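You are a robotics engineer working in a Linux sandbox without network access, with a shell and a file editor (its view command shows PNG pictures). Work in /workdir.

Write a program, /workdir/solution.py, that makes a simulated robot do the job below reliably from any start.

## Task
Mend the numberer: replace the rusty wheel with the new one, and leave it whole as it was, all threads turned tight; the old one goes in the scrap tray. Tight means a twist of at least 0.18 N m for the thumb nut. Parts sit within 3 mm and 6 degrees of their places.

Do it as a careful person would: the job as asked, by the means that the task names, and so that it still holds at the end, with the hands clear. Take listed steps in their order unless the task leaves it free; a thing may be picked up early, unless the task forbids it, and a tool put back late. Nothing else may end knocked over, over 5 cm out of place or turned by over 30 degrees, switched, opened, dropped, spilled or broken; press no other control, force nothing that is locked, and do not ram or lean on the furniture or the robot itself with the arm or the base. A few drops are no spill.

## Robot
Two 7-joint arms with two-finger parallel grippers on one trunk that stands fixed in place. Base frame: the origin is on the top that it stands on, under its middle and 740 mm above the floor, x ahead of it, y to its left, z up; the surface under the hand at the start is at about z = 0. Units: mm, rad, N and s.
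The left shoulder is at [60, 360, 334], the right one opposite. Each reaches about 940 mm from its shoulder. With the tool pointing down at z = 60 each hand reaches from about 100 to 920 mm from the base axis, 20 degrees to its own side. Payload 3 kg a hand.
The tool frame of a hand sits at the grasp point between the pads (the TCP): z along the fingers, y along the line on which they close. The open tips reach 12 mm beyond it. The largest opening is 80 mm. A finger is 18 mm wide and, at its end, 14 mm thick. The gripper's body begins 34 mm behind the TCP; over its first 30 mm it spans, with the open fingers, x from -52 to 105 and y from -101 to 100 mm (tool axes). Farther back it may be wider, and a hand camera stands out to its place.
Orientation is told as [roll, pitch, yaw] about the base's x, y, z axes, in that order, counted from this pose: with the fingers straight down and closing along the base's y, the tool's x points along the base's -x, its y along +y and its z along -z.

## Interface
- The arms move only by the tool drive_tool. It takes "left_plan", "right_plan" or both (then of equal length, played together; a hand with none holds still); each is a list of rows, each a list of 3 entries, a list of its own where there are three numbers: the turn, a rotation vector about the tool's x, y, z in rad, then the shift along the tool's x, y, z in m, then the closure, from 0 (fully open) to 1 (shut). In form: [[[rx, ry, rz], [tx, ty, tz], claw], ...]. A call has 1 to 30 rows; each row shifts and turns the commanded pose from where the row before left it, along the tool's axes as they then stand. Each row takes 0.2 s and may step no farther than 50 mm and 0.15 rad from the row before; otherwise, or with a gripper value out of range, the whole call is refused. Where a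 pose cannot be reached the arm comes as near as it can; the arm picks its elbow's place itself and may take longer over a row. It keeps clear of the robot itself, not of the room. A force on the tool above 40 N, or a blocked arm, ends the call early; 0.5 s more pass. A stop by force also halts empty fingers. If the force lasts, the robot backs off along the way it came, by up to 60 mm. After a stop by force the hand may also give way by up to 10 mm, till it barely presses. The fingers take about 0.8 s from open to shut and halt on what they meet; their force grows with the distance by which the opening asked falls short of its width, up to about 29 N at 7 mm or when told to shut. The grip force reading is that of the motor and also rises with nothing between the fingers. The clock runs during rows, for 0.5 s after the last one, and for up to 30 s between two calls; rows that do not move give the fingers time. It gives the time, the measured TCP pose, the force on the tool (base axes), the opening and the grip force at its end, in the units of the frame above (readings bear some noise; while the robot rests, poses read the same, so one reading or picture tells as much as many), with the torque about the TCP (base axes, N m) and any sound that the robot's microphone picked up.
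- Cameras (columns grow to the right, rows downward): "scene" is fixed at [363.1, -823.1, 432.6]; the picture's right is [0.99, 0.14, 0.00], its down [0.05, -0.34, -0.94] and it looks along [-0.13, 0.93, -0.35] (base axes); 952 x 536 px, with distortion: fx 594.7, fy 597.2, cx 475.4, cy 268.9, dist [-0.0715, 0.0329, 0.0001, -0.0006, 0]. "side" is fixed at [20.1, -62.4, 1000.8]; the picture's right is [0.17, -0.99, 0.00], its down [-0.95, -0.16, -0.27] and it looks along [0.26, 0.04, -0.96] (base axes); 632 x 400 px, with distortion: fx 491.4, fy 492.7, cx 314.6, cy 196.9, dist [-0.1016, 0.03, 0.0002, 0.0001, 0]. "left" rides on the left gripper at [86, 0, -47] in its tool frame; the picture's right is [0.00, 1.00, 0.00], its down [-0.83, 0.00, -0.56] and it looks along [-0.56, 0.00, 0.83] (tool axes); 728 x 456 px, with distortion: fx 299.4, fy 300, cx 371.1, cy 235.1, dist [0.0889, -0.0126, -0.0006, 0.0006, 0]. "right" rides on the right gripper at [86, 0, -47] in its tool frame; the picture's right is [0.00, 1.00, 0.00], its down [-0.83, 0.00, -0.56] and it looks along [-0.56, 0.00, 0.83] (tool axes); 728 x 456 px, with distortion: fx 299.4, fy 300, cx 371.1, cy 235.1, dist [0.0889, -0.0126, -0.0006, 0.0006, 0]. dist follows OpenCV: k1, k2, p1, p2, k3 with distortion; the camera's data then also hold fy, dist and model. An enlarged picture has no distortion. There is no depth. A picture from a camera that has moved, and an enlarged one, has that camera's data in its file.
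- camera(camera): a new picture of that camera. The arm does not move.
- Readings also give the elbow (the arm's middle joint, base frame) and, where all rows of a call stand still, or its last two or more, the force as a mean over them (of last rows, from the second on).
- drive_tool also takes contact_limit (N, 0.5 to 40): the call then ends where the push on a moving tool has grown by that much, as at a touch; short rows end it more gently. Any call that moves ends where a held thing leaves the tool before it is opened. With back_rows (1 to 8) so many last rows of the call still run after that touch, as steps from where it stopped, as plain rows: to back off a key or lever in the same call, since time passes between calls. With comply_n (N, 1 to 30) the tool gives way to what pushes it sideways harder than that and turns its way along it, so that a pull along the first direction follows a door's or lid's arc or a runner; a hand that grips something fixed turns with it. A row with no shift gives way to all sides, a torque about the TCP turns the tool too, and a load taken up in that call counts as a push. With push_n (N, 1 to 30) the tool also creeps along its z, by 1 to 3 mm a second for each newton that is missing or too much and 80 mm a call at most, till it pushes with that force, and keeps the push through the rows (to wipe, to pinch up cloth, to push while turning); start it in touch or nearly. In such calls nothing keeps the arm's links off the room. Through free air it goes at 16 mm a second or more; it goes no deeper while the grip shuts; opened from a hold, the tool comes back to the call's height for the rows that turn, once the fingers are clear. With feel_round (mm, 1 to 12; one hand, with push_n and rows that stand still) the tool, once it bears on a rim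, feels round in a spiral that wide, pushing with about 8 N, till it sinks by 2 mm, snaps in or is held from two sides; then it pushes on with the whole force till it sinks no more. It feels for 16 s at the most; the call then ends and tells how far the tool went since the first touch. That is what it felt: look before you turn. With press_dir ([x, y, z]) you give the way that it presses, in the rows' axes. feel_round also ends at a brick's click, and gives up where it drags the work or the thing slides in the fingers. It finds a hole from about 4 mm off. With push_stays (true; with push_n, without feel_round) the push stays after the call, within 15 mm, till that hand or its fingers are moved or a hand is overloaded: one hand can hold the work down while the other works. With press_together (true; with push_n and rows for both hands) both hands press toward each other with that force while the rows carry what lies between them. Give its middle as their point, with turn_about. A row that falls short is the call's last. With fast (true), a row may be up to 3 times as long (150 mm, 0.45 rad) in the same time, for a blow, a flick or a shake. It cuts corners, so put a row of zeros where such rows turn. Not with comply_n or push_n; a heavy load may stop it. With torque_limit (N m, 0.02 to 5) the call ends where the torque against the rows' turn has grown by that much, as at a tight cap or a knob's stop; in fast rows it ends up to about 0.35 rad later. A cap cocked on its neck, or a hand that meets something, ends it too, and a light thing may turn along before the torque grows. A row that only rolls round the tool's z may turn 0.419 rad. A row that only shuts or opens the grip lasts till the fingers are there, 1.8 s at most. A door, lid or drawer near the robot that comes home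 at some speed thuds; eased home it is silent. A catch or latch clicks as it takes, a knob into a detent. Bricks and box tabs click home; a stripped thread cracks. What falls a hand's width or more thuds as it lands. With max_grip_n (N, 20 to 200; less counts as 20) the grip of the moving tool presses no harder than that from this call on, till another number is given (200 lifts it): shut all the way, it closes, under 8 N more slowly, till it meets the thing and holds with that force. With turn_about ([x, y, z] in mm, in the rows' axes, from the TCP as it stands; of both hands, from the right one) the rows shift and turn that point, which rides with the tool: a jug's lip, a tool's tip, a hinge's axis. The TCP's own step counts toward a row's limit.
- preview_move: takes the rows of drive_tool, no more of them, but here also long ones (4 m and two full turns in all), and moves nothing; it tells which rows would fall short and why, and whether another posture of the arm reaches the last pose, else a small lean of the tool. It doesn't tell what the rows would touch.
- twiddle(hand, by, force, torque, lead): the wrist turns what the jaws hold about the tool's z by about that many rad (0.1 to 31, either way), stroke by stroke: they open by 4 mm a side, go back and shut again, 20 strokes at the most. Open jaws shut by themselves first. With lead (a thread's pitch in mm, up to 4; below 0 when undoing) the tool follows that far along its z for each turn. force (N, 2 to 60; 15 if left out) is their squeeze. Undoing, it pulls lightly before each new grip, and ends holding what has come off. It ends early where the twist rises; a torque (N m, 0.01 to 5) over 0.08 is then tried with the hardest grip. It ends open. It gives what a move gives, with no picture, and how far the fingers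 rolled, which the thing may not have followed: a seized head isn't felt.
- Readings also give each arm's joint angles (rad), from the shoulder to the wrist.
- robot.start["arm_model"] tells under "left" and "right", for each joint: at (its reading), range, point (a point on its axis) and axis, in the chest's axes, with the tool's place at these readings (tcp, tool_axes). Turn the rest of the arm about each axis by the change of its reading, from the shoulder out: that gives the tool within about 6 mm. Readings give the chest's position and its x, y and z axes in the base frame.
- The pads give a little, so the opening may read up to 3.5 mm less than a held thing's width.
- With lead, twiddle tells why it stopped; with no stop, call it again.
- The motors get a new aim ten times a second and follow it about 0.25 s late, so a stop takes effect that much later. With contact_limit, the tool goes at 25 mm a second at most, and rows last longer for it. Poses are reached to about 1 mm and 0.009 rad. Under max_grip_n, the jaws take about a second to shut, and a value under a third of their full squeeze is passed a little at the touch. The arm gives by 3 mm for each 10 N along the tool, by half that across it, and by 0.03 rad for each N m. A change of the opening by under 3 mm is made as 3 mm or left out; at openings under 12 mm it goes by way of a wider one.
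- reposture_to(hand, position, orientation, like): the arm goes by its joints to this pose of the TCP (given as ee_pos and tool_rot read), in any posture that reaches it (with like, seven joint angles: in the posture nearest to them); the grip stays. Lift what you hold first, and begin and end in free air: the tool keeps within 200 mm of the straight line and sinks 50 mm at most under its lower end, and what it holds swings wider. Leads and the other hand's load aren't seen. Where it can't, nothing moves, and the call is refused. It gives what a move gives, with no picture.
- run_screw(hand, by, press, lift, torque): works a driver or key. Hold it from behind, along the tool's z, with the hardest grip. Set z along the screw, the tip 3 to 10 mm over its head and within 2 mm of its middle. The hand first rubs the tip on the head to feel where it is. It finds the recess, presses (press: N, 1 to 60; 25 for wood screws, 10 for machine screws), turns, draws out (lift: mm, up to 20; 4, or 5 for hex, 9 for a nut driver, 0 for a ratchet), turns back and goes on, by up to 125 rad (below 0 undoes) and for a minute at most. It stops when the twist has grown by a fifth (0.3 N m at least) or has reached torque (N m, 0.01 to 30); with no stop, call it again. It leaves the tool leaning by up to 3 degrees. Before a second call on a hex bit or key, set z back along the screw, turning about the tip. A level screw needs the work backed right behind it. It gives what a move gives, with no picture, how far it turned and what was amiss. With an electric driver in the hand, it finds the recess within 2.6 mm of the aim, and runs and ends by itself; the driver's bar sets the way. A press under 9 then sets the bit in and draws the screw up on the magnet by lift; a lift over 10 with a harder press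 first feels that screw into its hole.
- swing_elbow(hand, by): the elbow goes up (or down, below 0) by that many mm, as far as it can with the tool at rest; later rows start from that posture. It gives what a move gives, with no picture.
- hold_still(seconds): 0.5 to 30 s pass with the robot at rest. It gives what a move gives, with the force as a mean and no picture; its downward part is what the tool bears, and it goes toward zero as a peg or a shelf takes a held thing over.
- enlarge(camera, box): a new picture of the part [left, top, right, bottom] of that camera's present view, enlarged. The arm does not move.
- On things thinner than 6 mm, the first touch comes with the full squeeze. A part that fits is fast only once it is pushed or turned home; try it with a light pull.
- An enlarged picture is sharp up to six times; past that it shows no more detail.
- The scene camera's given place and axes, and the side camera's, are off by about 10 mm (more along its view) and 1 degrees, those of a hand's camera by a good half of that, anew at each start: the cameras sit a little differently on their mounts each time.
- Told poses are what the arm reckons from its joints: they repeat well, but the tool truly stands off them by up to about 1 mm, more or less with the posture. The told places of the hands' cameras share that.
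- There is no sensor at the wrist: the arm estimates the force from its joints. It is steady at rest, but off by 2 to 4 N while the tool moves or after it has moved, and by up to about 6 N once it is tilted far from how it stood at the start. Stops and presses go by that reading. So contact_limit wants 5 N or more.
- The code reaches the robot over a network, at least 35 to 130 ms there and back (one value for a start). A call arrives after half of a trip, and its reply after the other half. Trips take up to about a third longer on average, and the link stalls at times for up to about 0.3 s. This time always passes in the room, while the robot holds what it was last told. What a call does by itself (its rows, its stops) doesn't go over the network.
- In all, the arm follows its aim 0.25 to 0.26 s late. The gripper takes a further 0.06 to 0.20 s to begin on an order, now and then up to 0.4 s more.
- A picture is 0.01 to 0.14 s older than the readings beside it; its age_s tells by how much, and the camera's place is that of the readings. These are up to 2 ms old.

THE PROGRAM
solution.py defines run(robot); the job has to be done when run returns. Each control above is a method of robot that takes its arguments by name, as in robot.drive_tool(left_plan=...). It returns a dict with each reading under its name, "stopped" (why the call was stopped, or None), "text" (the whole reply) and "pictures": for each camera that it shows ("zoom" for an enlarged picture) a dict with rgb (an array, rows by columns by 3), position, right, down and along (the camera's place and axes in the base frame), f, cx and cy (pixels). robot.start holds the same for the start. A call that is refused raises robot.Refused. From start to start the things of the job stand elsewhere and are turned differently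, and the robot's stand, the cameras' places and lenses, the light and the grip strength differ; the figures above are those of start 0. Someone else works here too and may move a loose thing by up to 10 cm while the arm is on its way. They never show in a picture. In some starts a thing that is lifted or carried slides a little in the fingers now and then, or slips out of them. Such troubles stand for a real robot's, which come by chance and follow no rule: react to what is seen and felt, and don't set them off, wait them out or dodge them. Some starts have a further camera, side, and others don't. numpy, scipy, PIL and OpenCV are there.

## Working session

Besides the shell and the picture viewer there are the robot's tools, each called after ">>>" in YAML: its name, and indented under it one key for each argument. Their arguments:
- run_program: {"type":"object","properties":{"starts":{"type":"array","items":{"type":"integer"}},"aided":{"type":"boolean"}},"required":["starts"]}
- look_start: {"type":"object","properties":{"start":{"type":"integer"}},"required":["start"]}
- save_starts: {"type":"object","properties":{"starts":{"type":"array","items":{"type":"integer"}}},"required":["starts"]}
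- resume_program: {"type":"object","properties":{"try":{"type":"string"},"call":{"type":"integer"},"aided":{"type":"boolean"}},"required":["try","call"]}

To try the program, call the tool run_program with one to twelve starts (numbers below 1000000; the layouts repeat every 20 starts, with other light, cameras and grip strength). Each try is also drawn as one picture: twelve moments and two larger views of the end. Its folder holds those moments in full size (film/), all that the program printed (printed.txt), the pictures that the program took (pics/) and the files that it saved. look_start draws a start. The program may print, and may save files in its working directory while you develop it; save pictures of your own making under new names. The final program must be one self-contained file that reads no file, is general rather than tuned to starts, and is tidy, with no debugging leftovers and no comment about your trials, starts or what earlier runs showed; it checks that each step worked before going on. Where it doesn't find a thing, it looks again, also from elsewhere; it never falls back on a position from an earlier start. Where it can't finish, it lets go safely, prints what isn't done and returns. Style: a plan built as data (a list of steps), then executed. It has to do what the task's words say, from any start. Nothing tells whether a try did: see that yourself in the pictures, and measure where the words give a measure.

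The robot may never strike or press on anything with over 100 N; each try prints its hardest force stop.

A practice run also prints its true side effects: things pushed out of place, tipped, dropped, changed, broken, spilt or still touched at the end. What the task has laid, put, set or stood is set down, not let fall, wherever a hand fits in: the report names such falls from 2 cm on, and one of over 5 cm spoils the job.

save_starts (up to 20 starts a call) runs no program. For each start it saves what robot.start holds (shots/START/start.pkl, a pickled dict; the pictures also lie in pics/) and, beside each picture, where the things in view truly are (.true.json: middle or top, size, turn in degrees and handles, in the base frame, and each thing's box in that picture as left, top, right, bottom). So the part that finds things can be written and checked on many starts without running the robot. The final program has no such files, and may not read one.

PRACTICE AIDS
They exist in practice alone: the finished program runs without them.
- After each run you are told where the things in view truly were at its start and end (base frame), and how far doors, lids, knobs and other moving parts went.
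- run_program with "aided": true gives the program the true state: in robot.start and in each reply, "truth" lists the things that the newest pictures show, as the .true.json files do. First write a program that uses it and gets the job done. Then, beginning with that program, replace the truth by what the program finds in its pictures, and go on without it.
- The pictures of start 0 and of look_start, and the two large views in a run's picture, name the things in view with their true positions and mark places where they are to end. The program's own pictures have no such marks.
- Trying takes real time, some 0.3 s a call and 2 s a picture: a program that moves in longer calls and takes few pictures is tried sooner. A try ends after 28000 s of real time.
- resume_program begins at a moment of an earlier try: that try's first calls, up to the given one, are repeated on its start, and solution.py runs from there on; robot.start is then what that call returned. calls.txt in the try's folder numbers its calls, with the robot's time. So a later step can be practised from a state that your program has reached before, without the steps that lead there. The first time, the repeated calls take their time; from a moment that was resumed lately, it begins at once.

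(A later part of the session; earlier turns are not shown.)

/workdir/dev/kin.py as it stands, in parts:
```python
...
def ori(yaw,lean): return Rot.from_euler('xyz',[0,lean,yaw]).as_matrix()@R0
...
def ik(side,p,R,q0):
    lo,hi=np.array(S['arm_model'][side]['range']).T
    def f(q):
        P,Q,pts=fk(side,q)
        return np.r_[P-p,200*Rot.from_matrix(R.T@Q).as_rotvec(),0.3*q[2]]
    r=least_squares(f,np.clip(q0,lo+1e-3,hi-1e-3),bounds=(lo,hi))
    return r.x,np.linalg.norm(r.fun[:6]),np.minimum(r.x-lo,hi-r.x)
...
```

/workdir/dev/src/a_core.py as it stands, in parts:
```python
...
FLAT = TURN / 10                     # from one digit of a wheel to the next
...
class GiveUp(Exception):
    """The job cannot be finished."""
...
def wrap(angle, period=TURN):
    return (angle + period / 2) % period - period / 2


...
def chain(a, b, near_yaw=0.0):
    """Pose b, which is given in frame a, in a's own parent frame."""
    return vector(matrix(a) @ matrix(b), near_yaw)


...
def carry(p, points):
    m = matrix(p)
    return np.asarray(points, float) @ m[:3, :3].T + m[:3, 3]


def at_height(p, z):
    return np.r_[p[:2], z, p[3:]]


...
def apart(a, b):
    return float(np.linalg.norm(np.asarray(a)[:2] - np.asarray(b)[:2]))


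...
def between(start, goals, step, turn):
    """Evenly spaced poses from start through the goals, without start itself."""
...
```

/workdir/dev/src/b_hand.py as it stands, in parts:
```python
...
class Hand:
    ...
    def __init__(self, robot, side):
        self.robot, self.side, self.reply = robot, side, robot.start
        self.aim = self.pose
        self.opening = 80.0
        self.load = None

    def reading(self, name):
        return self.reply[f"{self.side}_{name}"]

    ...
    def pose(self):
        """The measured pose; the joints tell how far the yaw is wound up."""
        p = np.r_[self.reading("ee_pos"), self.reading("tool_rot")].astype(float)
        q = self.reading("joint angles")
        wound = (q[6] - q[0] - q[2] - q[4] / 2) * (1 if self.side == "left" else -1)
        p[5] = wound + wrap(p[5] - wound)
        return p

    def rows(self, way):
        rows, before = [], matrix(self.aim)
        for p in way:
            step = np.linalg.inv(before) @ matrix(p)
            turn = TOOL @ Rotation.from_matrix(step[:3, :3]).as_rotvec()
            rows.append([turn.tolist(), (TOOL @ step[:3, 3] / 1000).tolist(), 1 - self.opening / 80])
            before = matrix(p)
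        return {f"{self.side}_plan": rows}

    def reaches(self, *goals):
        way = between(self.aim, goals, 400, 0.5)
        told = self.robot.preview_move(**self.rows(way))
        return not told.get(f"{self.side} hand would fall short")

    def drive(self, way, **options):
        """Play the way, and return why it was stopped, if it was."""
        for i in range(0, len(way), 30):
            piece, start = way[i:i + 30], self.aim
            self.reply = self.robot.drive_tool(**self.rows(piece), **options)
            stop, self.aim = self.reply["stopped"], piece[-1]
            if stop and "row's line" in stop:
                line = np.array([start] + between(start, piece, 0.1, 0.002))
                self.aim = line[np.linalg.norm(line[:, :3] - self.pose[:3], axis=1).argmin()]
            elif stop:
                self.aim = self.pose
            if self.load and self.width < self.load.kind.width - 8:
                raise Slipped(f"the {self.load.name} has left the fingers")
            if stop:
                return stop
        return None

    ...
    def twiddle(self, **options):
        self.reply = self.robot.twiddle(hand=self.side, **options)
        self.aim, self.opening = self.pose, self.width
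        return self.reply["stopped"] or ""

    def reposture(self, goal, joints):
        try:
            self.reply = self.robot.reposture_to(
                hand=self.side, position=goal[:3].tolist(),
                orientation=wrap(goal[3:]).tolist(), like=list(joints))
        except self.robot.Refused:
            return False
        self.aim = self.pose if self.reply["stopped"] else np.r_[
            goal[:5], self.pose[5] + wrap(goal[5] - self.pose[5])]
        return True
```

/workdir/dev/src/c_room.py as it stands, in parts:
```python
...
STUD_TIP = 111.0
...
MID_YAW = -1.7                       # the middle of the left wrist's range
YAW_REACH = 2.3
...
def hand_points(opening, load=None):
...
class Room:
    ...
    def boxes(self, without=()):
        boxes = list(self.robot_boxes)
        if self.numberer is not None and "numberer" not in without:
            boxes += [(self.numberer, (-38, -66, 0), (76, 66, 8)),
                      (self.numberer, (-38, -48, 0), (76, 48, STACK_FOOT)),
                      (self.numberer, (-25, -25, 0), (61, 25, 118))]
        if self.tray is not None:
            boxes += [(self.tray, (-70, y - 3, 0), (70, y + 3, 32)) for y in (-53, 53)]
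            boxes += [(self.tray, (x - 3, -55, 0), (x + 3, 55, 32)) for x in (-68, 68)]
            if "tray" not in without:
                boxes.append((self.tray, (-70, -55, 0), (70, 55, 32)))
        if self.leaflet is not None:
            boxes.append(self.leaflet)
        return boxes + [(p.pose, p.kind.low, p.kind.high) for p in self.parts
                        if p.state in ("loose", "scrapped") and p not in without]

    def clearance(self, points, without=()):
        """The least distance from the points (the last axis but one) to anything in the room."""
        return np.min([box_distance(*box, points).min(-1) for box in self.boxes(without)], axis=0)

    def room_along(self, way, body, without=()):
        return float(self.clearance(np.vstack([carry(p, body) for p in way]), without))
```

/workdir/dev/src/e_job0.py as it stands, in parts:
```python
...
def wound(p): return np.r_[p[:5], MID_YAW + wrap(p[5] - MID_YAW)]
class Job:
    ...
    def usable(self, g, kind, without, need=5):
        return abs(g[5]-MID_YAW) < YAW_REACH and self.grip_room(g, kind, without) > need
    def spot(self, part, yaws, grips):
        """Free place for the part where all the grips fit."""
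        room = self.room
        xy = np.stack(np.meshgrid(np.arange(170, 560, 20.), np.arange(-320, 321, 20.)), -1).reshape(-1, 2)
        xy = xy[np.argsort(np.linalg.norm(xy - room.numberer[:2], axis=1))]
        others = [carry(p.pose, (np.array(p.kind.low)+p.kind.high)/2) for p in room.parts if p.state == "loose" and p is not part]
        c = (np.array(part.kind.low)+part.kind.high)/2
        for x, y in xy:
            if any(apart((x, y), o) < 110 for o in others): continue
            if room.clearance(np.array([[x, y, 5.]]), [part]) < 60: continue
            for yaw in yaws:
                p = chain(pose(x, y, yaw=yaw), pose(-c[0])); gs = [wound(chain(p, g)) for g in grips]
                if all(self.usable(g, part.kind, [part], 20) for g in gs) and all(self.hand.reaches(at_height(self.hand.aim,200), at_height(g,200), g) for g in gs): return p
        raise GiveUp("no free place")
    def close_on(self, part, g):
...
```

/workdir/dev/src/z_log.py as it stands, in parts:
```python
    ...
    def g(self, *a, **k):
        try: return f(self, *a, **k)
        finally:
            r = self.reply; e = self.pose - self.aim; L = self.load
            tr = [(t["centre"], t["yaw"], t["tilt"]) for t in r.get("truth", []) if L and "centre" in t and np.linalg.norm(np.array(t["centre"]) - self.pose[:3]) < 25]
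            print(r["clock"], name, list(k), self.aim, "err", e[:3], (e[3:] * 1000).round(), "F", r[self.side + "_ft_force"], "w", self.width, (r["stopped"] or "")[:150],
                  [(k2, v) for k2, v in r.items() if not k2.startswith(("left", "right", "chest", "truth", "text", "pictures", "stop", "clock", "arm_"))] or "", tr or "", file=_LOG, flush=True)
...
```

>>> run_program:
  starts: [1,2]
  aided: true

```text
start 1: the program ran to its end; ended at 303 s after 112 calls; force stops 0; side effects: head wheel is still touched; picture: runs/014_start1/film.png
truly, at the start (base frame, mm): wheel middle [335.0, -75.0, 36.0], turned -90.0 degrees; wheel middle [335.0, -75.0, 48.0], turned -90.0 degrees; wheel middle [179.0, -102.0, 6.0], turned -23.0 degrees; wheel middle [335.0, -75.0, 72.0], turned -90.0 degrees; wheel middle [335.0, -75.0, 84.0], turned -90.0 degrees; brass bridge middle [356.0, -75.0, 96.0], turned -90.0 degrees; thumb nut middle [335.0, -75.0, 108.0], turned -90.0 degrees; rusty wheel middle [335.0, -75.0, 60.0], turned -90.0 degrees; scrap tray top [398.0, 217.0, 4.0], turned -128.0 degrees; numberer leaflet middle [615.0, 9.0, 133.0], turned -91.0 degrees; scrap tray middle [398.0, 217.0, 16.0], turned -128.0 degrees
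truly, at the end (base frame, mm): wheel middle [335.0, -75.0, 36.0], turned -90.0 degrees; wheel middle [335.0, -75.0, 48.0], turned -90.0 degrees; wheel middle [179.0, -102.0, 6.0], turned -23.0 degrees; wheel middle [335.0, -75.0, 142.0], turned -90.0 degrees; wheel middle [430.0, -201.0, 6.0], turned -90.0 degrees; brass bridge middle [450.0, 40.0, 5.0], turned -90.0 degrees; thumb nut middle [230.0, -1.0, 9.0], turned 74.0 degrees; rusty wheel middle [335.0, -75.0, 60.0], turned -90.0 degrees; scrap tray top [398.0, 217.0, 4.0], turned -128.0 degrees; numberer leaflet middle [615.0, 9.0, 133.0], turned -91.0 degrees; scrap tray middle [398.0, 217.0, 16.0], turned -128.0 degrees
STEP start None 0.0
STEP lay_aside nut 30.6
  set down -0.3
STEP lay_aside bridge 238.8
  set down 0.2
STEP lay_aside wheel 4 261.6
  set down 0.2
STEP lay_aside wheel 3 286.7
GIVE UP no free place

start 2: the program ran to its end; ended at 288 s after 114 calls; force stops 0; side effects: head wheel is still touched; picture: runs/014_start2/film.png
truly, at the start (base frame, mm): wheel middle [335.0, -75.0, 36.0], turned -90.0 degrees; wheel middle [335.0, -75.0, 48.0], turned -90.0 degrees; wheel middle [289.0, -205.0, 6.0], turned -162.0 degrees; wheel middle [335.0, -75.0, 72.0], turned -90.0 degrees; wheel middle [335.0, -75.0, 84.0], turned -90.0 degrees; brass bridge middle [356.0, -75.0, 96.0], turned -90.0 degrees; thumb nut middle [335.0, -75.0, 108.0], turned -90.0 degrees; rusty wheel middle [335.0, -75.0, 60.0], turned -90.0 degrees; scrap tray top [234.0, 200.0, 4.0], turned -118.0 degrees; numberer leaflet middle [577.0, 29.0, 133.0], turned -80.0 degrees
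truly, at the end (base frame, mm): wheel middle [335.0, -75.0, 36.0], turned -90.0 degrees; wheel middle [335.0, -75.0, 48.0], turned -90.0 degrees; wheel middle [289.0, -205.0, 6.0], turned -162.0 degrees; wheel middle [335.0, -75.0, 143.0], turned -90.0 degrees; wheel middle [430.0, -200.0, 6.0], turned -90.0 degrees; brass bridge middle [331.0, 61.0, 5.0], turned 180.0 degrees; thumb nut middle [230.0, -100.0, 9.0], turned -94.0 degrees; rusty wheel middle [335.0, -75.0, 60.0], turned -90.0 degrees; scrap tray top [234.0, 200.0, 4.0], turned -118.0 degrees; numberer leaflet middle [577.0, 29.0, 133.0], turned -80.0 degrees; scrap tray middle [234.0, 200.0, 16.0], turned -118.0 degrees
STEP start None 0.0
STEP lay_aside nut 29.6
  set down -1.6
STEP lay_aside bridge 233.0
  set down 0.2
STEP lay_aside wheel 4 251.7
  set down 0.2
STEP lay_aside wheel 3 273.2
GIVE UP no free place
```

```bash
cd /workdir/dev/src && python3 - <<'EOF'
s=open('e_job0.py').read()
a=s.index("        xy = xy[np.argsort"); b=s.index("        raise GiveUp(\"no free place\")")
s=s[:a]+'''        others = [carry(p.pose, (np.array(p.kind.low)+p.kind.high)/2) for p in room.parts if p.state == "loose" and p is not part]
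        c = (np.array(part.kind.low)+part.kind.high)/2
        xy = [q for q in xy if all(apart(q, o) > 95 for o in others) and room.clearance(np.array([[*q, 5.]]), [part]) > 55]
        cands = sorted(((apart(q, room.numberer) + 25*abs(k*FLAT), *q, yaws[0]+k*FLAT) for q in xy for k in range(-4, 6)))
        body = hand_points(part.kind.opening)
        for _, x, y, yaw in cands:
            p = chain(pose(x, y, yaw=yaw), pose(-c[0])); gs = [wound(chain(p, g)) for g in grips]
            if all(room.room_along([g], body, [part]) > 15 and self.usable(g, part.kind, [part], 15) for g in gs) and all(self.hand.reaches(at_height(self.hand.aim,200), at_height(g,200), g) for g in gs): return p
'''+s[b:]
open('e_job0.py','w').write(s)
EOF
cat a_core.py b_hand.py c_room.py d_true_eyes.py e_job0.py z_log.py > /workdir/solution.py; cut -c1-260 /workdir/runs/014_start2/moves.txt | sed -n '9,34p'
```

```text
29.6 drive [] [335.   -75.   150.     0.     0.66  -2.2 ] err [-0.9  0.2 -0.6] [5. 5. 1.] F [0.0, 1.4, 0.2] w 80.1   
31.0 drive [] [335.   -75.   150.     0.     0.66  -2.2 ] err [-0.9  0.3 -0.6] [ 5.  3. -1.] F [0.2, 1.0, 0.7] w 44.1   
36.1 drive [] [335. -75. 150.   0.   0.   0.] err [-0.6  0.3 -0.3] [ 0.  3. -7.] F [0.6, 0.3, -0.6] w 44.1   
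37.0 drive [] [335. -75. 133.   0.   0.   0.] err [-0.5  0.7 -0.4] [0. 4. 2.] F [1.0, 0.6, 0.5] w 44.1   
38.4 drive ['contact_limit'] [335. -75. 117.   0.   0.   0.] err [-0.7 -0.1  0. ] [0. 2. 2.] F [0.6, -0.1, 0.0] w 44.1   
39.8 drive [] [335. -75. 117.   0.   0.   0.] err [-0.6  0.  -0.1] [-2.  2.  2.] F [0.6, -0.2, 0.2] w 28.7   
113.9 twiddle ['by', 'force', 'lead'] [335.   -74.8  119.4   -0.02  -0.01   0.71] err [0. 0. 0.] [0. 0. 0.] F [0.7, -0.5, -1.6] w 45.1  [('fingers rolled', -16.406), ('strokes', 6)] 
190.5 twiddle ['by', 'force', 'lead'] [334.4  -75.5  121.9   -0.01  -0.     0.73] err [0. 0. 0.] [0. 0. 0.] F [0.5, 0.9, -0.5] w 45.1  [('fingers rolled', -15.708), ('strokes', 6)] 
221.8 twiddle ['by', 'force', 'lead'] [335.   -75.3  128.3   -0.01   0.     0.73] err [0. 0. 0.] [0. 0. 0.] F [0.4, 0.8, -2.0] w 29.0 it has come off its thread and is still held [('fingers rolled', -6.283), ('strokes', 3)] 
223.0 drive [] [335.   -75.3  143.3   -0.01   0.     0.73] err [-0.1  0.4  0.2] [ 0.  0. -2.] F [1.0, -0.2, -2.5] w 28.7   [([335.0, -75.0, 137.0], -52.0, 1)]
223.8 drive [] [335.   -75.3  170.    -0.01   0.     0.73] err [-0.5  0.3 -0.1] [1. 0. 0.] F [1.4, 0.0, -1.5] w 28.7   [([335.0, -75.0, 163.0], -52.0, 1)]
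225.4 reposture [] [335. -75. 170.   0.   0.   0.] err [-0.1 -0.1 -0.1] [2. 0. 5.] F [0.7, 1.8, -1.0] w 28.7   [([335.0, -75.0, 163.0], -94.0, 1)]
227.9 drive [] [ 229.4 -100.    56.9   -0.     0.     0. ] err [-0.4  0.5 -0.1] [ 2. -2.  2.] F [1.0, -0.1, -0.2] w 28.7   [([230.0, -100.0, 50.0], -94.0, 1)]
228.9 drive [] [ 229.4 -100.    28.9   -0.     0.     0. ] err [0.2 0.  0.1] [ 2. -2.  2.] F [0.2, 1.0, -0.2] w 28.7   [([230.0, -100.0, 22.0], -94.0, 1)]
230.6 drive ['contact_limit'] [ 229.4  -100.     15.28   -0.      0.      0.  ] err [0.   0.5  0.02] [ 2. -2.  2.] F [1.4, 0.7, 0.3] w 28.7 stopped in row 4 (left hand): the force on the tool changed by as much as was asked; the commanded pose now lies on the 
231.8 drive [] [ 229.4  -100.     15.28   -0.      0.      0.  ] err [0.   0.4  0.02] [ 2. -2.  2.] F [1.6, 0.8, 0.2] w 43.8   
233.0 drive [] [ 229.4  -100.     50.28   -0.      0.      0.  ] err [-0.4   0.2  -0.18] [ 2. -2.  2.] F [1.2, 0.3, -1.2] w 43.8   
234.1 drive [] [ 229.4  -100.     50.28   -0.      0.      0.  ] err [-0.4   0.   -0.48] [ 2. -2.  2.] F [1.0, 0.4, -1.1] w 43.8   
236.5 drive [] [356. -75. 150.   0.   0.   0.] err [ 0.1  0.1 -0.1] [0. 2. 4.] F [1.3, 0.5, -1.5] w 43.8   
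237.6 drive [] [356.  -75.  120.2   0.    0.    0. ] err [0.4 0.1 0.2] [0. 0. 4.] F [1.1, 0.1, 0.6] w 43.8   
239.0 drive ['contact_limit'] [356.  -75.  104.2   0.    0.    0. ] err [ 0.   0.8 -0.1] [0. 0. 4.] F [1.3, 1.1, 0.5] w 43.8   
240.4 drive [] [356.  -75.  104.2   0.    0.    0. ] err [-0.1  0.6  0. ] [0. 0. 4.] F [1.4, 0.0, 0.1] w 29.7   
241.6 drive [] [356.  -75.  128.2   0.    0.    0. ] err [-0.1  1.1 -0.3] [0. 0. 4.] F [1.9, 0.1, -2.7] w 29.7   [([356.0, -74.0, 119.0], -90.0, 0)]
242.4 drive [] [356.  -75.  150.2   0.    0.    0. ] err [ 0.1  1.2 -0.6] [2. 2. 4.] F [0.6, 0.4, -3.4] w 29.7   [([356.0, -74.0, 141.0], -90.0, 0)]
246.7 drive [] [330.6   60.1   53.2    0.     0.    -1.57] err [0.5 0.2 0.2] [-2.  3.  7.] F [1.6, 0.5, -2.5] w 29.7   [([331.0, 60.0, 45.0], -180.0, 0)]
247.8 drive [] [330.6   60.1   25.2    0.     0.    -1.57] err [ 0.1  0.6 -0.3] [-2.  3. -2.] F [0.0, 0.0, -2.3] w 29.7   [([331.0, 61.0, 16.0], 180.0, 0)]
```

>>> run_program:
  starts: [2,3]
  aided: true

```text
start 2: the program ran to its end; ended at 308 s after 297 calls; force stops 0; side effects: head wheel is still touched; picture: runs/015_start2/film.png
truly, at the start (base frame, mm): wheel middle [335.0, -75.0, 36.0], turned -90.0 degrees; wheel middle [335.0, -75.0, 48.0], turned -90.0 degrees; wheel middle [289.0, -205.0, 6.0], turned -162.0 degrees; wheel middle [335.0, -75.0, 72.0], turned -90.0 degrees; wheel middle [335.0, -75.0, 84.0], turned -90.0 degrees; brass bridge middle [356.0, -75.0, 96.0], turned -90.0 degrees; thumb nut middle [335.0, -75.0, 108.0], turned -90.0 degrees; rusty wheel middle [335.0, -75.0, 60.0], turned -90.0 degrees; scrap tray top [234.0, 200.0, 4.0], turned -118.0 degrees; numberer leaflet middle [577.0, 29.0, 133.0], turned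 -80.0 degrees
truly, at the end (base frame, mm): wheel middle [335.0, -75.0, 36.0], turned -90.0 degrees; wheel middle [335.0, -75.0, 48.0], turned -90.0 degrees; wheel middle [289.0, -205.0, 6.0], turned -162.0 degrees; wheel middle [409.0, 81.0, 46.0], turned -162.0 degrees; wheel middle [389.0, -199.0, 6.0], turned -54.0 degrees; brass bridge middle [250.0, 21.0, 5.0], turned -90.0 degrees; thumb nut middle [229.0, -80.0, 9.0], turned -94.0 degrees; rusty wheel middle [335.0, -75.0, 60.0], turned -90.0 degrees; scrap tray top [234.0, 200.0, 4.0], turned -118.0 degrees; numberer leaflet middle [577.0, 29.0, 133.0], turned -80.0 degrees; scrap tray middle [234.0, 200.0, 16.0], turned -118.0 degrees
STEP start None 0.0
STEP lay_aside nut 29.6
  set down 0.2
STEP lay_aside bridge 232.0
  set down -0.1
STEP lay_aside wheel 4 249.4
  set down -0.1
STEP lay_aside wheel 3 272.6
SETBACK the arm fell short of a pose
STEP lay_aside wheel 3 289.9
GIVE UP no free place

start 3: the program ran to its end; ended at 330 s after 132 calls; force stops 0; side effects: none; picture: runs/015_start3/film.png
truly, at the start (base frame, mm): wheel middle [385.0, -75.0, 36.0], turned -90.0 degrees; wheel middle [385.0, -75.0, 48.0], turned -90.0 degrees; wheel middle [500.0, -72.0, 6.0], turned 62.0 degrees; wheel middle [385.0, -75.0, 72.0], turned -90.0 degrees; wheel middle [385.0, -75.0, 84.0], turned -90.0 degrees; brass bridge middle [406.0, -75.0, 96.0], turned -90.0 degrees; thumb nut middle [385.0, -75.0, 108.0], turned -90.0 degrees; rusty wheel middle [385.0, -75.0, 60.0], turned -90.0 degrees; scrap tray top [469.0, 200.0, 4.0], turned -92.0 degrees; numberer leaflet middle [659.0, -55.0, 133.0], turned -94.0 degrees; scrap tray middle [469.0, 200.0, 16.0], turned -92.0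 degrees
truly, at the end (base frame, mm): wheel middle [385.0, -75.0, 36.0], turned -90.0 degrees; wheel middle [385.0, -75.0, 48.0], turned -90.0 degrees; wheel middle [500.0, -72.0, 6.0], turned 62.0 degrees; wheel middle [329.0, -199.0, 6.0], turned -54.0 degrees; wheel middle [429.0, -200.0, 6.0], turned -90.0 degrees; brass bridge middle [290.0, 19.0, 5.0], turned -90.0 degrees; thumb nut middle [291.0, -80.0, 9.0], turned -91.0 degrees; rusty wheel middle [474.0, 201.0, 10.0], turned -147.0 degrees; scrap tray top [469.0, 200.0, 4.0], turned -92.0 degrees; scrap tray middle [469.0, 200.0, 16.0], turned -92.0 degrees; numberer leaflet middle [659.0, -55.0, 133.0], turned -94.0 degrees
STEP start None 0.0
STEP lay_aside nut 29.0
  set down 0.2
STEP lay_aside bridge 240.2
  set down 0.5
STEP lay_aside wheel 4 257.5
  set down -0.1
STEP lay_aside wheel 3 278.5
  set down -0.1
STEP scrap wheel 2 298.6
  tray grip [471.1  200.44  26.74   0.     0.37  -3.2 ]
  set down 0.05871284678140043
STEP fit new wheel 328.0
GIVE UP no grip
```

```bash
cd /workdir; cut -c1-260 runs/015_start2/moves.txt | tail -4; cd dev; cat > /tmp/k.py <<'EOF'
import sys; sys.path.insert(0,'/workdir/dev')
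from kin import *
np.set_printoptions(precision=2,suppress=True,linewidth=200)
for P in ([335,-75],[409,81],[250,20],[250,-200],[430,-200],[300,200]):
  print(P,end=' ')
  for yaw in np.arange(-4.4,1.3,.6):
    best=None
    for q3 in (-1,0,1):
        q,e,m=ik('left',np.array(P+[16.]),ori(yaw,.66),np.array([.9-q3,.3,q3,2.3,0,.9,yaw+.9]))
        s=m.min()-e
        if best is None or s>best[0]: best=(s,m.argmin()+1)
    print('%.1f:%.2f/j%d'%(yaw,*best),end=' ')
  print()
EOF
python3 /tmp/k.py
```

```text
282.4 drive [] [333.2  -77.4   82.     0.     0.66  -2.2 ] err [0.  1.  0.4] [-4. -2. -5.] F [4.5, 1.8, 1.4] w 44.4   
284.5 drive [] [333.2  -77.4  131.     0.     0.66  -2.2 ] err [-0.6  1.6  0.2] [-5. -2. -7.] F [1.3, 0.4, -3.5] w 44.4   [([334.0, -74.0, 121.0], -90.0, 0)]
285.3 drive [] [333.2  -77.4  153.     0.     0.66  -2.2 ] err [-0.5  1.3 -0.2] [-5. -4. -5.] F [-0.1, 0.2, -3.1] w 44.4   [([334.0, -74.0, 142.0], -90.0, 0)]
289.9 drive [] [408.11  81.28  56.4   -0.     0.66  -3.46] err [-0.71  0.72  0.2 ] [   0.    5. 6287.] F [0.1, 1.1, -2.2] w 44.4   [([410.0, 81.0, 46.0], -162.0, 0)]
[335, -75] -4.4:-12.56/j6 -3.8:-5.56/j6 -3.2:0.77/j4 -2.6:0.89/j4 -2.0:1.03/j2 -1.4:0.96/j2 -0.8:0.95/j2 -0.2:1.01/j2 0.4:0.95/j4 1.0:0.80/j4 
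[409, 81] -4.4:-6.30/j6 -3.8:-38.30/j6 -3.2:0.58/j4 -2.6:0.62/j4 -2.0:0.76/j4 -1.4:0.92/j4 -0.8:1.01/j4 -0.2:0.97/j4 0.4:0.83/j4 1.0:0.67/j4 
[250, 20] -4.4:-45.82/j6 -3.8:-28.17/j6 -3.2:0.45/j4 -2.6:0.54/j4 -2.0:0.67/j4 -1.4:0.78/j4 -0.8:0.79/j4 -0.2:0.69/j4 0.4:0.55/j4 1.0:0.45/j4 
[250, -200] -4.4:0.00/j6 -3.8:0.92/j5 -3.2:1.04/j2 -2.6:0.94/j2 -2.0:0.81/j2 -1.4:0.73/j2 -0.8:0.76/j2 -0.2:0.88/j2 0.4:1.00/j2 1.0:1.00/j4 
[430, -200] -4.4:0.19/j6 -3.8:-0.00/j7 -3.2:0.91/j2 -2.6:0.81/j2 -2.0:0.62/j2 -1.4:-3.36/j2 -0.8:-8.96/j2 -0.2:0.52/j2 0.4:0.75/j2 1.0:0.89/j2 
[300, 200] -4.4:-35.19/j6 -3.8:-75.98/j6 -3.2:0.15/j4 -2.6:0.22/j4 -2.0:0.30/j4 -1.4:0.40/j4 -0.8:0.46/j4 -0.2:0.45/j4 0.4:0.37/j4 1.0:0.27/j4 
```

```bash
cd /workdir/dev/src && python3 - <<'EOF'
s=open('b_hand.py').read()
a=s.index('        """The measured pose; the joints'); b=s.index("    def rows(")
s=s[:a]+'''        """The measured pose, its yaw wound up as far as the commanded one."""
        p = np.r_[self.reading("ee_pos"), self.reading("tool_rot")].astype(float)
        p[5] = self.aim[5] + wrap(p[5] - self.aim[5])
        return p

    @property
    def joints(self):
        return list(self.reading("joint angles"))

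'''+s[b:]
s=s.replace("""        self.aim = self.pose
        self.opening = 80.0""","""        self.aim = pose()
        self.aim = self.pose
        self.opening = 80.0""")
s=s.replace('''            stop, self.aim = self.reply["stopped"], piece[-1]
            if stop and "row's line" in stop:
                line = np.array([start] + between(start, piece, 0.1, 0.002))
                self.aim = line[np.linalg.norm(line[:, :3] - self.pose[:3], axis=1).argmin()]
            elif stop:
                self.aim = self.pose
''','''            stop, self.aim = self.reply["stopped"], piece[-1]
            if stop:
                line = np.array([start] + between(start, piece, 0.1, 0.002))
                self.aim = line[np.linalg.norm(line[:, :3] - self.pose[:3], axis=1).argmin()]
                if "row's line" not in stop:
                    self.aim = self.pose
''')
s=s.replace('''        self.reply = self.robot.twiddle(hand=self.side, **options)
''','''        wrist = self.joints[6]
        self.reply = self.robot.twiddle(hand=self.side, **options)
        self.aim = self.aim + pose(yaw=self.joints[6] - wrist)
''')
s=s.replace('''        self.aim = self.pose if self.reply["stopped"] else np.r_[
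            goal[:5], self.pose[5] + wrap(goal[5] - self.pose[5])]
''','''        self.aim = goal
        if self.reply["stopped"]:
            self.aim = self.pose
''')
open('b_hand.py','w').write(s)
s=open('c_room.py').read()
s=s.replace('''                      (self.numberer, (-25, -25, 0), (61, 25, 118))]
''','''                      (self.numberer, (-6, -6, 0), (6, 6, STUD_TIP)),
                      (self.numberer, (38, -6, 0), (50, 6, 103))]
            boxes += [(chain(self.numberer, p.seat), p.kind.low, p.kind.high)
                      for p in self.parts if p.state == "seated"]
''')
open('c_room.py','w').write(s)
s=open('e_job0.py').read()
s=s.replace("return abs(g[5]-MID_YAW) < YAW_REACH and","return abs(g[5]-MID_YAW) < YAW_REACH and (g[4] < .1 or g[5] > -3.0) and")
open('e_job0.py','w').write(s)
EOF
cat a_core.py b_hand.py c_room.py d_true_eyes.py e_job0.py z_log.py > /workdir/solution.py
```

```text
(no output)
```

>>> run_program:
  starts: [2,3,4,5,6,7]
  aided: true

```text
start 2: the program ran to its end; ended at 640 s after 283 calls; force stops 0; side effects: none; picture: runs/016_start2/film.png
truly, at the start (base frame, mm): wheel middle [335.0, -75.0, 36.0], turned -90.0 degrees; wheel middle [335.0, -75.0, 48.0], turned -90.0 degrees; wheel middle [289.0, -205.0, 6.0], turned -162.0 degrees; wheel middle [335.0, -75.0, 72.0], turned -90.0 degrees; wheel middle [335.0, -75.0, 84.0], turned -90.0 degrees; brass bridge middle [356.0, -75.0, 96.0], turned -90.0 degrees; thumb nut middle [335.0, -75.0, 108.0], turned -90.0 degrees; rusty wheel middle [335.0, -75.0, 60.0], turned -90.0 degrees; scrap tray top [234.0, 200.0, 4.0], turned -118.0 degrees; numberer leaflet middle [577.0, 29.0, 133.0], turned -80.0 degrees
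truly, at the end (base frame, mm): wheel middle [335.0, -75.0, 36.0], turned -90.0 degrees; wheel middle [335.0, -75.0, 48.0], turned -90.0 degrees; wheel middle [335.0, -75.0, 60.0], turned -90.0 degrees; wheel middle [335.0, -75.0, 72.0], turned -90.0 degrees; wheel middle [335.0, -75.0, 84.0], turned -90.0 degrees; brass bridge middle [355.0, -76.0, 96.0], turned -90.0 degrees; thumb nut middle [335.0, -75.0, 108.0], turned -141.0 degrees; rusty wheel middle [232.0, 201.0, 10.0], turned 13.0 degrees; scrap tray top [234.0, 200.0, 4.0], turned -118.0 degrees; numberer leaflet middle [577.0, 29.0, 133.0], turned -80.0 degrees
STEP start None 0.0
STEP lay_aside nut 29.6
  set down 0.7
STEP lay_aside bridge 230.8
  set down -0.1
STEP lay_aside wheel 4 248.7
  set down -0.2
STEP lay_aside wheel 3 272.7
  set down -0.2
STEP scrap wheel 2 294.6
  tray grip [233.51 200.93  27.97   0.     0.36  -0.4 ]
  set down -0.17040972992191428
STEP fit new wheel 322.8
  set down -0.2
  in hand off [ 1.36 -0.43  0.21 -0.    0.    0.  ]
  insert 0.3 [ 0.2 -0.4]
STEP fit wheel 3 375.9
  in hand off [ 0.2 -0.3  0.3  0.   0.   0. ]
  insert -0.0 [0.2 0. ]
STEP fit wheel 4 399.5
  in hand off [-0.63  0.36 -0.19 -0.    0.   -0.  ]
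  insert -0.0 [ 0.33 -0.1 ]
STEP fit bridge 423.4
  in hand off [ 0.4  0.2 -0.3 -0.   0.   0. ]
  insert 18.3 [-0.  -0.2]
  feel 0.1 [-1.1 -1.2]
STEP fit nut 459.9
  in hand off [-0.2  -0.01  0.2  -0.    0.   -0.  ]
  insert -1.0 [ 0.41 -0.15]
  nut: the twist at the wrist rose to the torque asked for
DONE

start 3: the program ran to its end; ended at 328 s after 132 calls; force stops 0; side effects: none; picture: runs/016_start3/film.png
truly, at the start (base frame, mm): wheel middle [385.0, -75.0, 36.0], turned -90.0 degrees; wheel middle [385.0, -75.0, 48.0], turned -90.0 degrees; wheel middle [500.0, -72.0, 6.0], turned 62.0 degrees; wheel middle [385.0, -75.0, 72.0], turned -90.0 degrees; wheel middle [385.0, -75.0, 84.0], turned -90.0 degrees; brass bridge middle [406.0, -75.0, 96.0], turned -90.0 degrees; thumb nut middle [385.0, -75.0, 108.0], turned -90.0 degrees; rusty wheel middle [385.0, -75.0, 60.0], turned -90.0 degrees; scrap tray top [469.0, 200.0, 4.0], turned -92.0 degrees; numberer leaflet middle [659.0, -55.0, 133.0], turned -94.0 degrees; scrap tray middle [469.0, 200.0, 16.0], turned -92.0 degrees
truly, at the end (base frame, mm): wheel middle [385.0, -75.0, 36.0], turned -90.0 degrees; wheel middle [385.0, -75.0, 48.0], turned -90.0 degrees; wheel middle [500.0, -72.0, 6.0], turned 62.0 degrees; wheel middle [329.0, -199.0, 6.0], turned -54.0 degrees; wheel middle [429.0, -200.0, 6.0], turned -90.0 degrees; brass bridge middle [290.0, 20.0, 5.0], turned -90.0 degrees; thumb nut middle [290.0, -81.0, 9.0], turned -90.0 degrees; rusty wheel middle [470.0, 201.0, 10.0], turned -147.0 degrees; scrap tray top [469.0, 200.0, 4.0], turned -92.0 degrees; scrap tray middle [469.0, 200.0, 16.0], turned -92.0 degrees; numberer leaflet middle [659.0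, -55.0, 133.0], turned -94.0 degrees
STEP start None 0.0
STEP lay_aside nut 29.0
  set down 0.6
STEP lay_aside bridge 238.7
  set down 0.0
STEP lay_aside wheel 4 256.1
  set down 0.2
STEP lay_aside wheel 3 277.7
  set down 0.0
STEP scrap wheel 2 297.6
  tray grip [471.28 199.61  27.19   0.     0.36  -3.2 ]
  set down 2.0114260404449382
STEP fit new wheel 326.1
GIVE UP no grip

start 4: the program ran to its end; ended at 647 s after 349 calls; force stops 1, the hardest at 40 N; side effects: none; picture: runs/016_start4/film.png
truly, at the start (base frame, mm): wheel middle [335.0, -75.0, 36.0], turned -90.0 degrees; wheel middle [335.0, -75.0, 48.0], turned -90.0 degrees; wheel middle [159.0, -87.0, 6.0], turned -33.0 degrees; wheel middle [335.0, -75.0, 72.0], turned -90.0 degrees; wheel middle [335.0, -75.0, 84.0], turned -90.0 degrees; brass bridge middle [356.0, -75.0, 96.0], turned -90.0 degrees; thumb nut middle [335.0, -75.0, 108.0], turned -90.0 degrees; rusty wheel middle [335.0, -75.0, 60.0], turned -90.0 degrees; scrap tray top [253.0, 229.0, 4.0], turned -118.0 degrees; numberer leaflet middle [585.0, -65.0, 133.0], turned -81.0 degrees
truly, at the end (base frame, mm): wheel middle [335.0, -75.0, 36.0], turned -90.0 degrees; wheel middle [335.0, -75.0, 48.0], turned -90.0 degrees; wheel middle [335.0, -75.0, 60.0], turned -90.0 degrees; wheel middle [335.0, -76.0, 72.0], turned -90.0 degrees; wheel middle [335.0, -76.0, 84.0], turned -90.0 degrees; brass bridge middle [356.0, -75.0, 96.0], turned -90.0 degrees; thumb nut middle [335.0, -75.0, 108.0], turned -86.0 degrees; rusty wheel middle [252.0, 230.0, 10.0], turned 13.0 degrees; scrap tray top [253.0, 229.0, 4.0], turned -118.0 degrees; numberer leaflet middle [585.0, -65.0, 133.0], turned -81.0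 degrees
STEP start None 0.0
STEP lay_aside nut 31.1
  set down 0.6
STEP lay_aside bridge 234.1
  set down 0.2
STEP lay_aside wheel 4 251.9
  set down -0.1
STEP lay_aside wheel 3 275.4
  set down 1.1
STEP scrap wheel 2 298.5
  tray grip [250.75 229.53  27.31   0.     0.36  -0.4 ]
  set down 0.08995662157748185
STEP fit new wheel 324.7
  set down 0.2
  in hand off [-0.16 -1.08 -0.    0.    0.    0.  ]
  insert -0.0 [ 0.35 -0.09]
STEP fit wheel 3 381.5
  in hand off [ 0.51  0.29  0.2  -0.   -0.   -0.  ]
  insert -0.1 [-0.3 -0.5]
STEP fit wheel 4 406.5
  in hand off [ 0.44 -0.14  0.19  0.   -0.   -0.  ]
  insert -0.2 [ 0.27 -0.47]
STEP fit bridge 430.9
  in hand off [-0.1   0.54  0.7   0.   -0.   -0.  ]
  insert -0.1 [ 0.5 -0.6]
STEP fit nut 453.8
  in hand off [-0.17 -0.21  0.1   0.    0.    0.  ]
  insert -1.1 [ 0.39 -0.2 ]
  nut: the twist at the wrist rose to the torque asked for
DONE

start 5: the program crashed; ended at 8 s after 3 calls; force stops 0; side effects: none; picture: runs/016_start5/film.png
truly, at the start (base frame, mm): wheel middle [385.0, -75.0, 36.0], turned -90.0 degrees; wheel middle [385.0, -75.0, 48.0], turned -90.0 degrees; wheel middle [229.0, -129.0, 6.0], turned 16.0 degrees; wheel middle [385.0, -75.0, 72.0], turned -90.0 degrees; wheel middle [385.0, -75.0, 84.0], turned -90.0 degrees; brass bridge middle [406.0, -75.0, 96.0], turned -90.0 degrees; thumb nut middle [385.0, -75.0, 108.0], turned -90.0 degrees; rusty wheel middle [385.0, -75.0, 60.0], turned -90.0 degrees; scrap tray top [486.0, 193.0, 4.0], turned -53.0 degrees; numberer leaflet middle [660.0, -145.0, 133.0], turned -93.0 degrees; scrap tray middle [486.0, 193.0, 16.0], turned -53.0 degrees
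truly, at the end (base frame, mm): wheel middle [385.0, -75.0, 36.0], turned -90.0 degrees; wheel middle [385.0, -75.0, 48.0], turned -90.0 degrees; wheel middle [229.0, -129.0, 6.0], turned 16.0 degrees; wheel middle [385.0, -75.0, 72.0], turned -90.0 degrees; wheel middle [385.0, -75.0, 84.0], turned -90.0 degrees; brass bridge middle [406.0, -75.0, 96.0], turned -90.0 degrees; thumb nut middle [385.0, -75.0, 108.0], turned -90.0 degrees; rusty wheel middle [385.0, -75.0, 60.0], turned -90.0 degrees; scrap tray top [486.0, 193.0, 4.0], turned -53.0 degrees
STEP start None 0.0
Traceback (most recent call last):
  File "solution.py", line 531, in run
    try: step(part); break
         ~~~~^^^^^^
  File "solution.py", line 515, in start
    self.eyes.survey(); N = self.room.numberer
    ~~~~~~~~~~~~~~~~^^
  File "solution.py", line 351, in survey
    room.leaflet = (chain(self.poses("numberer leaflet")[0], pose(-97, lean=-math.atan2(265,193))), (0,-212,-400), (330,212,0))
                          ~~~~~~~~~~~~~~~~~~~~~~~~~~~~~~^^^
IndexError: list index out of range

start 6: the program ran to its end; ended at 677 s after 283 calls; force stops 0; side effects: none; picture: runs/016_start6/film.png
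truly, at the start (base frame, mm): wheel middle [335.0, -75.0, 36.0], turned -90.0 degrees; wheel middle [335.0, -75.0, 48.0], turned -90.0 degrees; wheel middle [256.0, -203.0, 6.0], turned 120.0 degrees; wheel middle [335.0, -75.0, 72.0], turned -90.0 degrees; wheel middle [335.0, -75.0, 84.0], turned -90.0 degrees; brass bridge middle [356.0, -75.0, 96.0], turned -90.0 degrees; thumb nut middle [335.0, -75.0, 108.0], turned -90.0 degrees; rusty wheel middle [335.0, -75.0, 60.0], turned -90.0 degrees; scrap tray top [266.0, 165.0, 4.0], turned -107.0 degrees; numberer leaflet middle [576.0, -57.0, 133.0], turned -79.0 degrees
truly, at the end (base frame, mm): wheel middle [335.0, -75.0, 36.0], turned -90.0 degrees; wheel middle [335.0, -75.0, 48.0], turned -90.0 degrees; wheel middle [335.0, -75.0, 60.0], turned -90.0 degrees; wheel middle [335.0, -75.0, 72.0], turned -90.0 degrees; wheel middle [335.0, -75.0, 84.0], turned -90.0 degrees; brass bridge middle [357.0, -75.0, 96.0], turned -90.0 degrees; thumb nut middle [335.0, -75.0, 108.0], turned -143.0 degrees; rusty wheel middle [265.0, 166.0, 10.0], turned 24.0 degrees; scrap tray top [266.0, 165.0, 4.0], turned -107.0 degrees; numberer leaflet middle [576.0, -57.0, 133.0], turned -79.0 degrees; scrap tray middle [266.0, 165.0, 16.0], turned -107.0 degrees
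STEP start None 0.0
STEP lay_aside nut 29.7
  set down 1.7
STEP lay_aside bridge 234.2
  set down 0.1
STEP lay_aside wheel 4 253.1
  set down 0.1
STEP lay_aside wheel 3 278.6
  set down -0.3
STEP scrap wheel 2 302.7
  tray grip [263.95 164.77  26.88   0.     0.36  -0.2 ]
  set down -0.08402715074455003
STEP fit new wheel 331.6
  set down -0.3
  in hand off [ 0.42 -1.09 -0.39 -0.    0.    0.01]
  insert -0.3 [ 0.25 -0.52]
STEP fit wheel 3 390.8
  in hand off [ 0.22 -0.22  0.1  -0.   -0.    0.  ]
  insert 0.3 [ 0.3 -0.2]
STEP fit wheel 4 418.7
  in hand off [-0.33  0.9  -0.31  0.   -0.01  0.  ]
  insert 12.6 [-0.42 -0.23]
  feel 0.2 [-0.52  0.77]
STEP fit bridge 446.2
  in hand off [ 0.21  0.   -0.12  0.   -0.   -0.  ]
  insert 0.3 [0.2 0.1]
STEP fit nut 471.1
  in hand off [ 0.34 -0.16  0.3   0.   -0.    0.01]
  insert -1.0 [-0.21  0.48]
  nut: the arm has no room for the strokes
DONE

start 7: the program ran to its end; ended at 337 s after 138 calls; force stops 0; side effects: none; picture: runs/016_start7/film.png
truly, at the start (base frame, mm): wheel middle [335.0, -75.0, 36.0], turned -90.0 degrees; wheel middle [335.0, -75.0, 48.0], turned -90.0 degrees; wheel middle [270.0, -228.0, 6.0], turned 45.0 degrees; wheel middle [335.0, -75.0, 72.0], turned -90.0 degrees; wheel middle [335.0, -75.0, 84.0], turned -90.0 degrees; brass bridge middle [356.0, -75.0, 96.0], turned -90.0 degrees; thumb nut middle [335.0, -75.0, 108.0], turned -90.0 degrees; rusty wheel middle [335.0, -75.0, 60.0], turned -90.0 degrees; scrap tray top [217.0, 212.0, 4.0], turned -87.0 degrees; numberer leaflet middle [571.0, -116.0, 133.0], turned -95.0 degrees
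truly, at the end (base frame, mm): wheel middle [335.0, -75.0, 36.0], turned -90.0 degrees; wheel middle [335.0, -75.0, 48.0], turned -90.0 degrees; wheel middle [270.0, -228.0, 6.0], turned 45.0 degrees; wheel middle [170.0, -179.0, 6.0], turned 54.0 degrees; wheel middle [349.0, 80.0, 6.0], turned -54.0 degrees; brass bridge middle [250.0, 20.0, 5.0], turned -90.0 degrees; thumb nut middle [230.0, -79.0, 9.0], turned -92.0 degrees; rusty wheel middle [215.0, 213.0, 10.0], turned 36.0 degrees; scrap tray top [217.0, 212.0, 4.0], turned -87.0 degrees; scrap tray middle [217.0, 212.0, 16.0], turned -87.0 degrees
STEP start None 0.0
STEP lay_aside nut 30.5
  set down 0.8
STEP lay_aside bridge 234.7
  set down -0.1
STEP lay_aside wheel 4 254.1
  set down -0.1
STEP lay_aside wheel 3 277.9
  set down 1.6
STEP scrap wheel 2 303.5
  tray grip [215.17 211.65  26.61   0.     0.36   0.  ]
  set down -0.9097084089381404
STEP fit new wheel 334.3
GIVE UP no grip
```

```bash
cd /workdir; grep -v "changed by as much" runs/016_start4/moves.txt | grep -B2 -A1 "stopped\|twiddle" | cut -c1-330 | tail -14; echo; grep twiddle runs/016_start6/moves.txt | cut -c1-250; grep -h reposture runs/016_start[246]/moves.txt | cut -c1-130 | head -12
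```

```text
222.5 twiddle ['by', 'force', 'lead'] [335.2  -74.7  129.7    0.     0.     0.72] err [0. 0. 0.] [0. 0. 0.] F [1.2, 0.3, -0.2] w 28.9 it has come off its thread and is still held [('fingers rolled', -6.283), ('strokes', 3)] 
223.7 drive [] [335.2  -74.7  144.7    0.     0.     0.72] err [-0.2  0.1  0.6] [0. 0. 0.] F [0.3, -0.1, -0.8] w 28.7   [([335.0, -75.0, 136.0], -53.0, 1)]
--
351.2 drive [] [450.83 200.46  52.4    0.    -0.    -1.57] err [0.17 0.14 0.7 ] [ 3. -5. -2.] F [-0.7, 0.3, -2.2] w 44.4   [([451.0, 200.0, 47.0], -126.0, 0)]
352.3 drive [] [450.83 200.46  24.4    0.    -0.    -1.57] err [ 0.07  0.34 -0.  ] [ 3. -5.  0.] F [-0.9, -0.7, -0.5] w 44.5   [([451.0, 200.0, 18.0], -126.0, 0)]
353.8 drive ['contact_limit'] [450.5  200.6   12.6    0.    -0.01  -1.57] err [0. 0. 0.] [0. 0. 0.] F [-0.6, 0.5, -1.4] w 44.5 stopped in row 4 (left hand): the force on the tool passed its limit at 40 N (the readings are from after the stop); the commanded pose is now the mea  [([450.0, 200.0, 6.0], -126.0, 0)]
355.0 drive [] [450.5  200.6   12.6    0.    -0.01  -1.57] err [0. 0. 0.] [0. 0. 0.] F [-0.6, 0.6, -1.4] w 58.4   
--
467.9 drive [] [334.91 -74.7  132.9    0.     0.     0.  ] err [-0.51 -0.   -0.4 ] [-4.  2. -2.] F [-0.9, 0.0, -0.5] w 28.9   [([334.0, -75.0, 124.0], -60.0, 0)]
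469.1 drive ['contact_limit'] [334.91 -74.7  123.5    0.     0.     0.  ] err [ 0.39 -0.2   0.9 ] [-4.  2. -2.] F [-1.6, -0.8, 0.3] w 28.9   [([335.0, -75.0, 116.0], -60.0, 0)]
535.4 twiddle ['by', 'force', 'lead', 'torque'] [335.1  -74.7  120.5   -0.01   0.    -5.08] err [0. 0. 0.] [0. 0. 0.] F [-0.8, 0.3, -0.7] w 45.0  [('fingers rolled', 20.769), ('strokes', 7)] 
598.3 twiddle ['by', 'force', 'lead', 'torque'] [335.3  -74.6  117.8   -0.01   0.01  -5.08] err [0. 0. 0.] [0. 0. 0.] F [0.3, 1.5, -1.5] w 45.0  [('fingers rolled', 15.708), ('strokes', 6)] 
634.7 twiddle ['by', 'force', 'lead', 'torque'] [335.2  -75.   118.2    0.01   0.01  -3.85] err [0. 0. 0.] [0. 0. 0.] F [-0.9, 1.5, -0.7] w 45.1 the twist at the wrist rose to the torque asked for [('fingers rolled', 2.374), ('strokes', 4)] 
635.7 drive [] [335.2  -75.   118.2    0.01   0.01  -3.85] err [0. 0. 0.] [0. 0. 0.] F [-0.9, 1.5, -0.7] w 45.1   

115.4 twiddle ['by', 'force', 'lead'] [334.7  -75.5  120.9    0.01  -0.     0.7 ] err [0. 0. 0.] [0. 0. 0.] F [-1.5, -0.5, 1.2] w 44.8  [('fingers rolled', -16.406), ('strokes', 6)] 
190.0 twiddle ['by', 'force', 'lead'] [334.8  -74.9  124.7    0.     0.01   0.71] err [0. 0. 0.] [0. 0. 0.] F [-0.5, 0.7, -0.8] w 44.8  [('fingers rolled', -15.708), ('strokes', 6)] 
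221.6 twiddle ['by', 'force', 'lead'] [334.4  -74.7  131.    -0.01   0.     0.72] err [0. 0. 0.] [0. 0. 0.] F [0.8, 1.3, -0.2] w 28.9 it has come off its thread and is still held [('fingers rolled', -6.283), ('strokes', 3)] 
554.3 twiddle ['by', 'force', 'lead', 'torque'] [335.1  -74.5  120.4   -0.    -0.02  -5.07] err [0. 0. 0.] [0. 0. 0.] F [0.7, -1.1, 0.1] w 44.8  [('fingers rolled', 20.769), ('strokes', 7)] 
617.7 twiddle ['by', 'force', 'lead', 'torque'] [335.   -74.8  119.    -0.02  -0.02  -5.07] err [0. 0. 0.] [0. 0. 0.] F [0.3, 0.3, 0.7] w 44.8  [('fingers rolled', 15.708), ('strokes', 6)] 
661.2 twiddle ['by', 'force', 'lead', 'torque'] [336.7  -73.   121.     0.    -0.02  -5.48] err [0. 0. 0.] [0. 0. 0.] F [-1.6, 1.1, 0.8] w 28.5 the arm has no room for the strokes [('fingers rolled', 4.189), ('strokes', 7)] 
222.7 reposture [] [335. -75. 170.   0.   0.   0.] err [ 0.1 -0.1 -0.1] [0. 0. 4.] F [0.3, 0.3, -0.5] w 28.7   [([335.0, -75.0, 16
367.2 reposture [] [333.1  -77.7  151.2    0.01   0.66  -2.2 ] err [ 0.3  0.1 -0.4] [-2.  2.  0.] F [0.8, 1.2, -2.5] w 44.4   [([3
391.6 reposture [] [333.2  -77.1  151.1    0.     0.66  -2.2 ] err [ 0.1  0.1 -0. ] [-0.  0. -0.] F [0.7, 1.3, -1.3] w 44.4   [([3
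416.2 reposture [] [333.57 -77.3  151.2    0.01   0.66  -2.2 ] err [-0.37 -0.2   0.4 ] [-1. -4.  1.] F [0.4, 2.7, -1.6] w 44.4   [
440.3 reposture [] [356.4 -74.5 147.9   0.    0.    0. ] err [-0.5 -0.3  0. ] [-1. -0.  0.] F [1.6, 0.7, -3.1] w 29.7   [([356.0, 
472.7 reposture [] [334.69 -74.95 151.6   -0.     0.    -0.  ] err [ 0.21 -0.55 -0.  ] [-2. -0.  4.] F [0.5, 0.7, -0.9] w 28.7   [
226.1 reposture [] [335. -75. 170.   0.   0.   0.] err [-0.3  0.5  0.1] [-4.  1.  3.] F [-0.6, 1.3, -0.6] w 28.7   [([334.0, -75.0
372.9 reposture [] [333.15 -77.21 151.1    0.     0.66  -2.2 ] err [-0.05  0.31  0.2 ] [-4. -2. -5.] F [0.1, -0.5, -1.2] w 44.4   
398.3 reposture [] [333.6  -77.2  150.7    0.     0.66  -2.2 ] err [ 0.1  0.4 -0. ] [ 1. -0.  2.] F [-1.6, -0.4, -1.1] w 44.4   [(
423.8 reposture [] [332.73 -77.73 151.2    0.     0.66  -2.2 ] err [-0.23 -0.77 -0.1 ] [2. 4. 7.] F [-1.4, -0.1, -1.2] w 44.4   [(
447.2 reposture [] [355.8 -74.9 148.1   0.   -0.    0. ] err [-0.   0.1 -0.3] [-2.  0.  2.] F [-0.1, 0.0, -4.1] w 29.7   [([356.0,
467.0 reposture [] [334.91 -74.7  151.9    0.     0.     0.  ] err [0.29 0.3  0.2 ] [-4.  2. -2.] F [-1.6, 1.5, -0.7] w 28.9   [([
```

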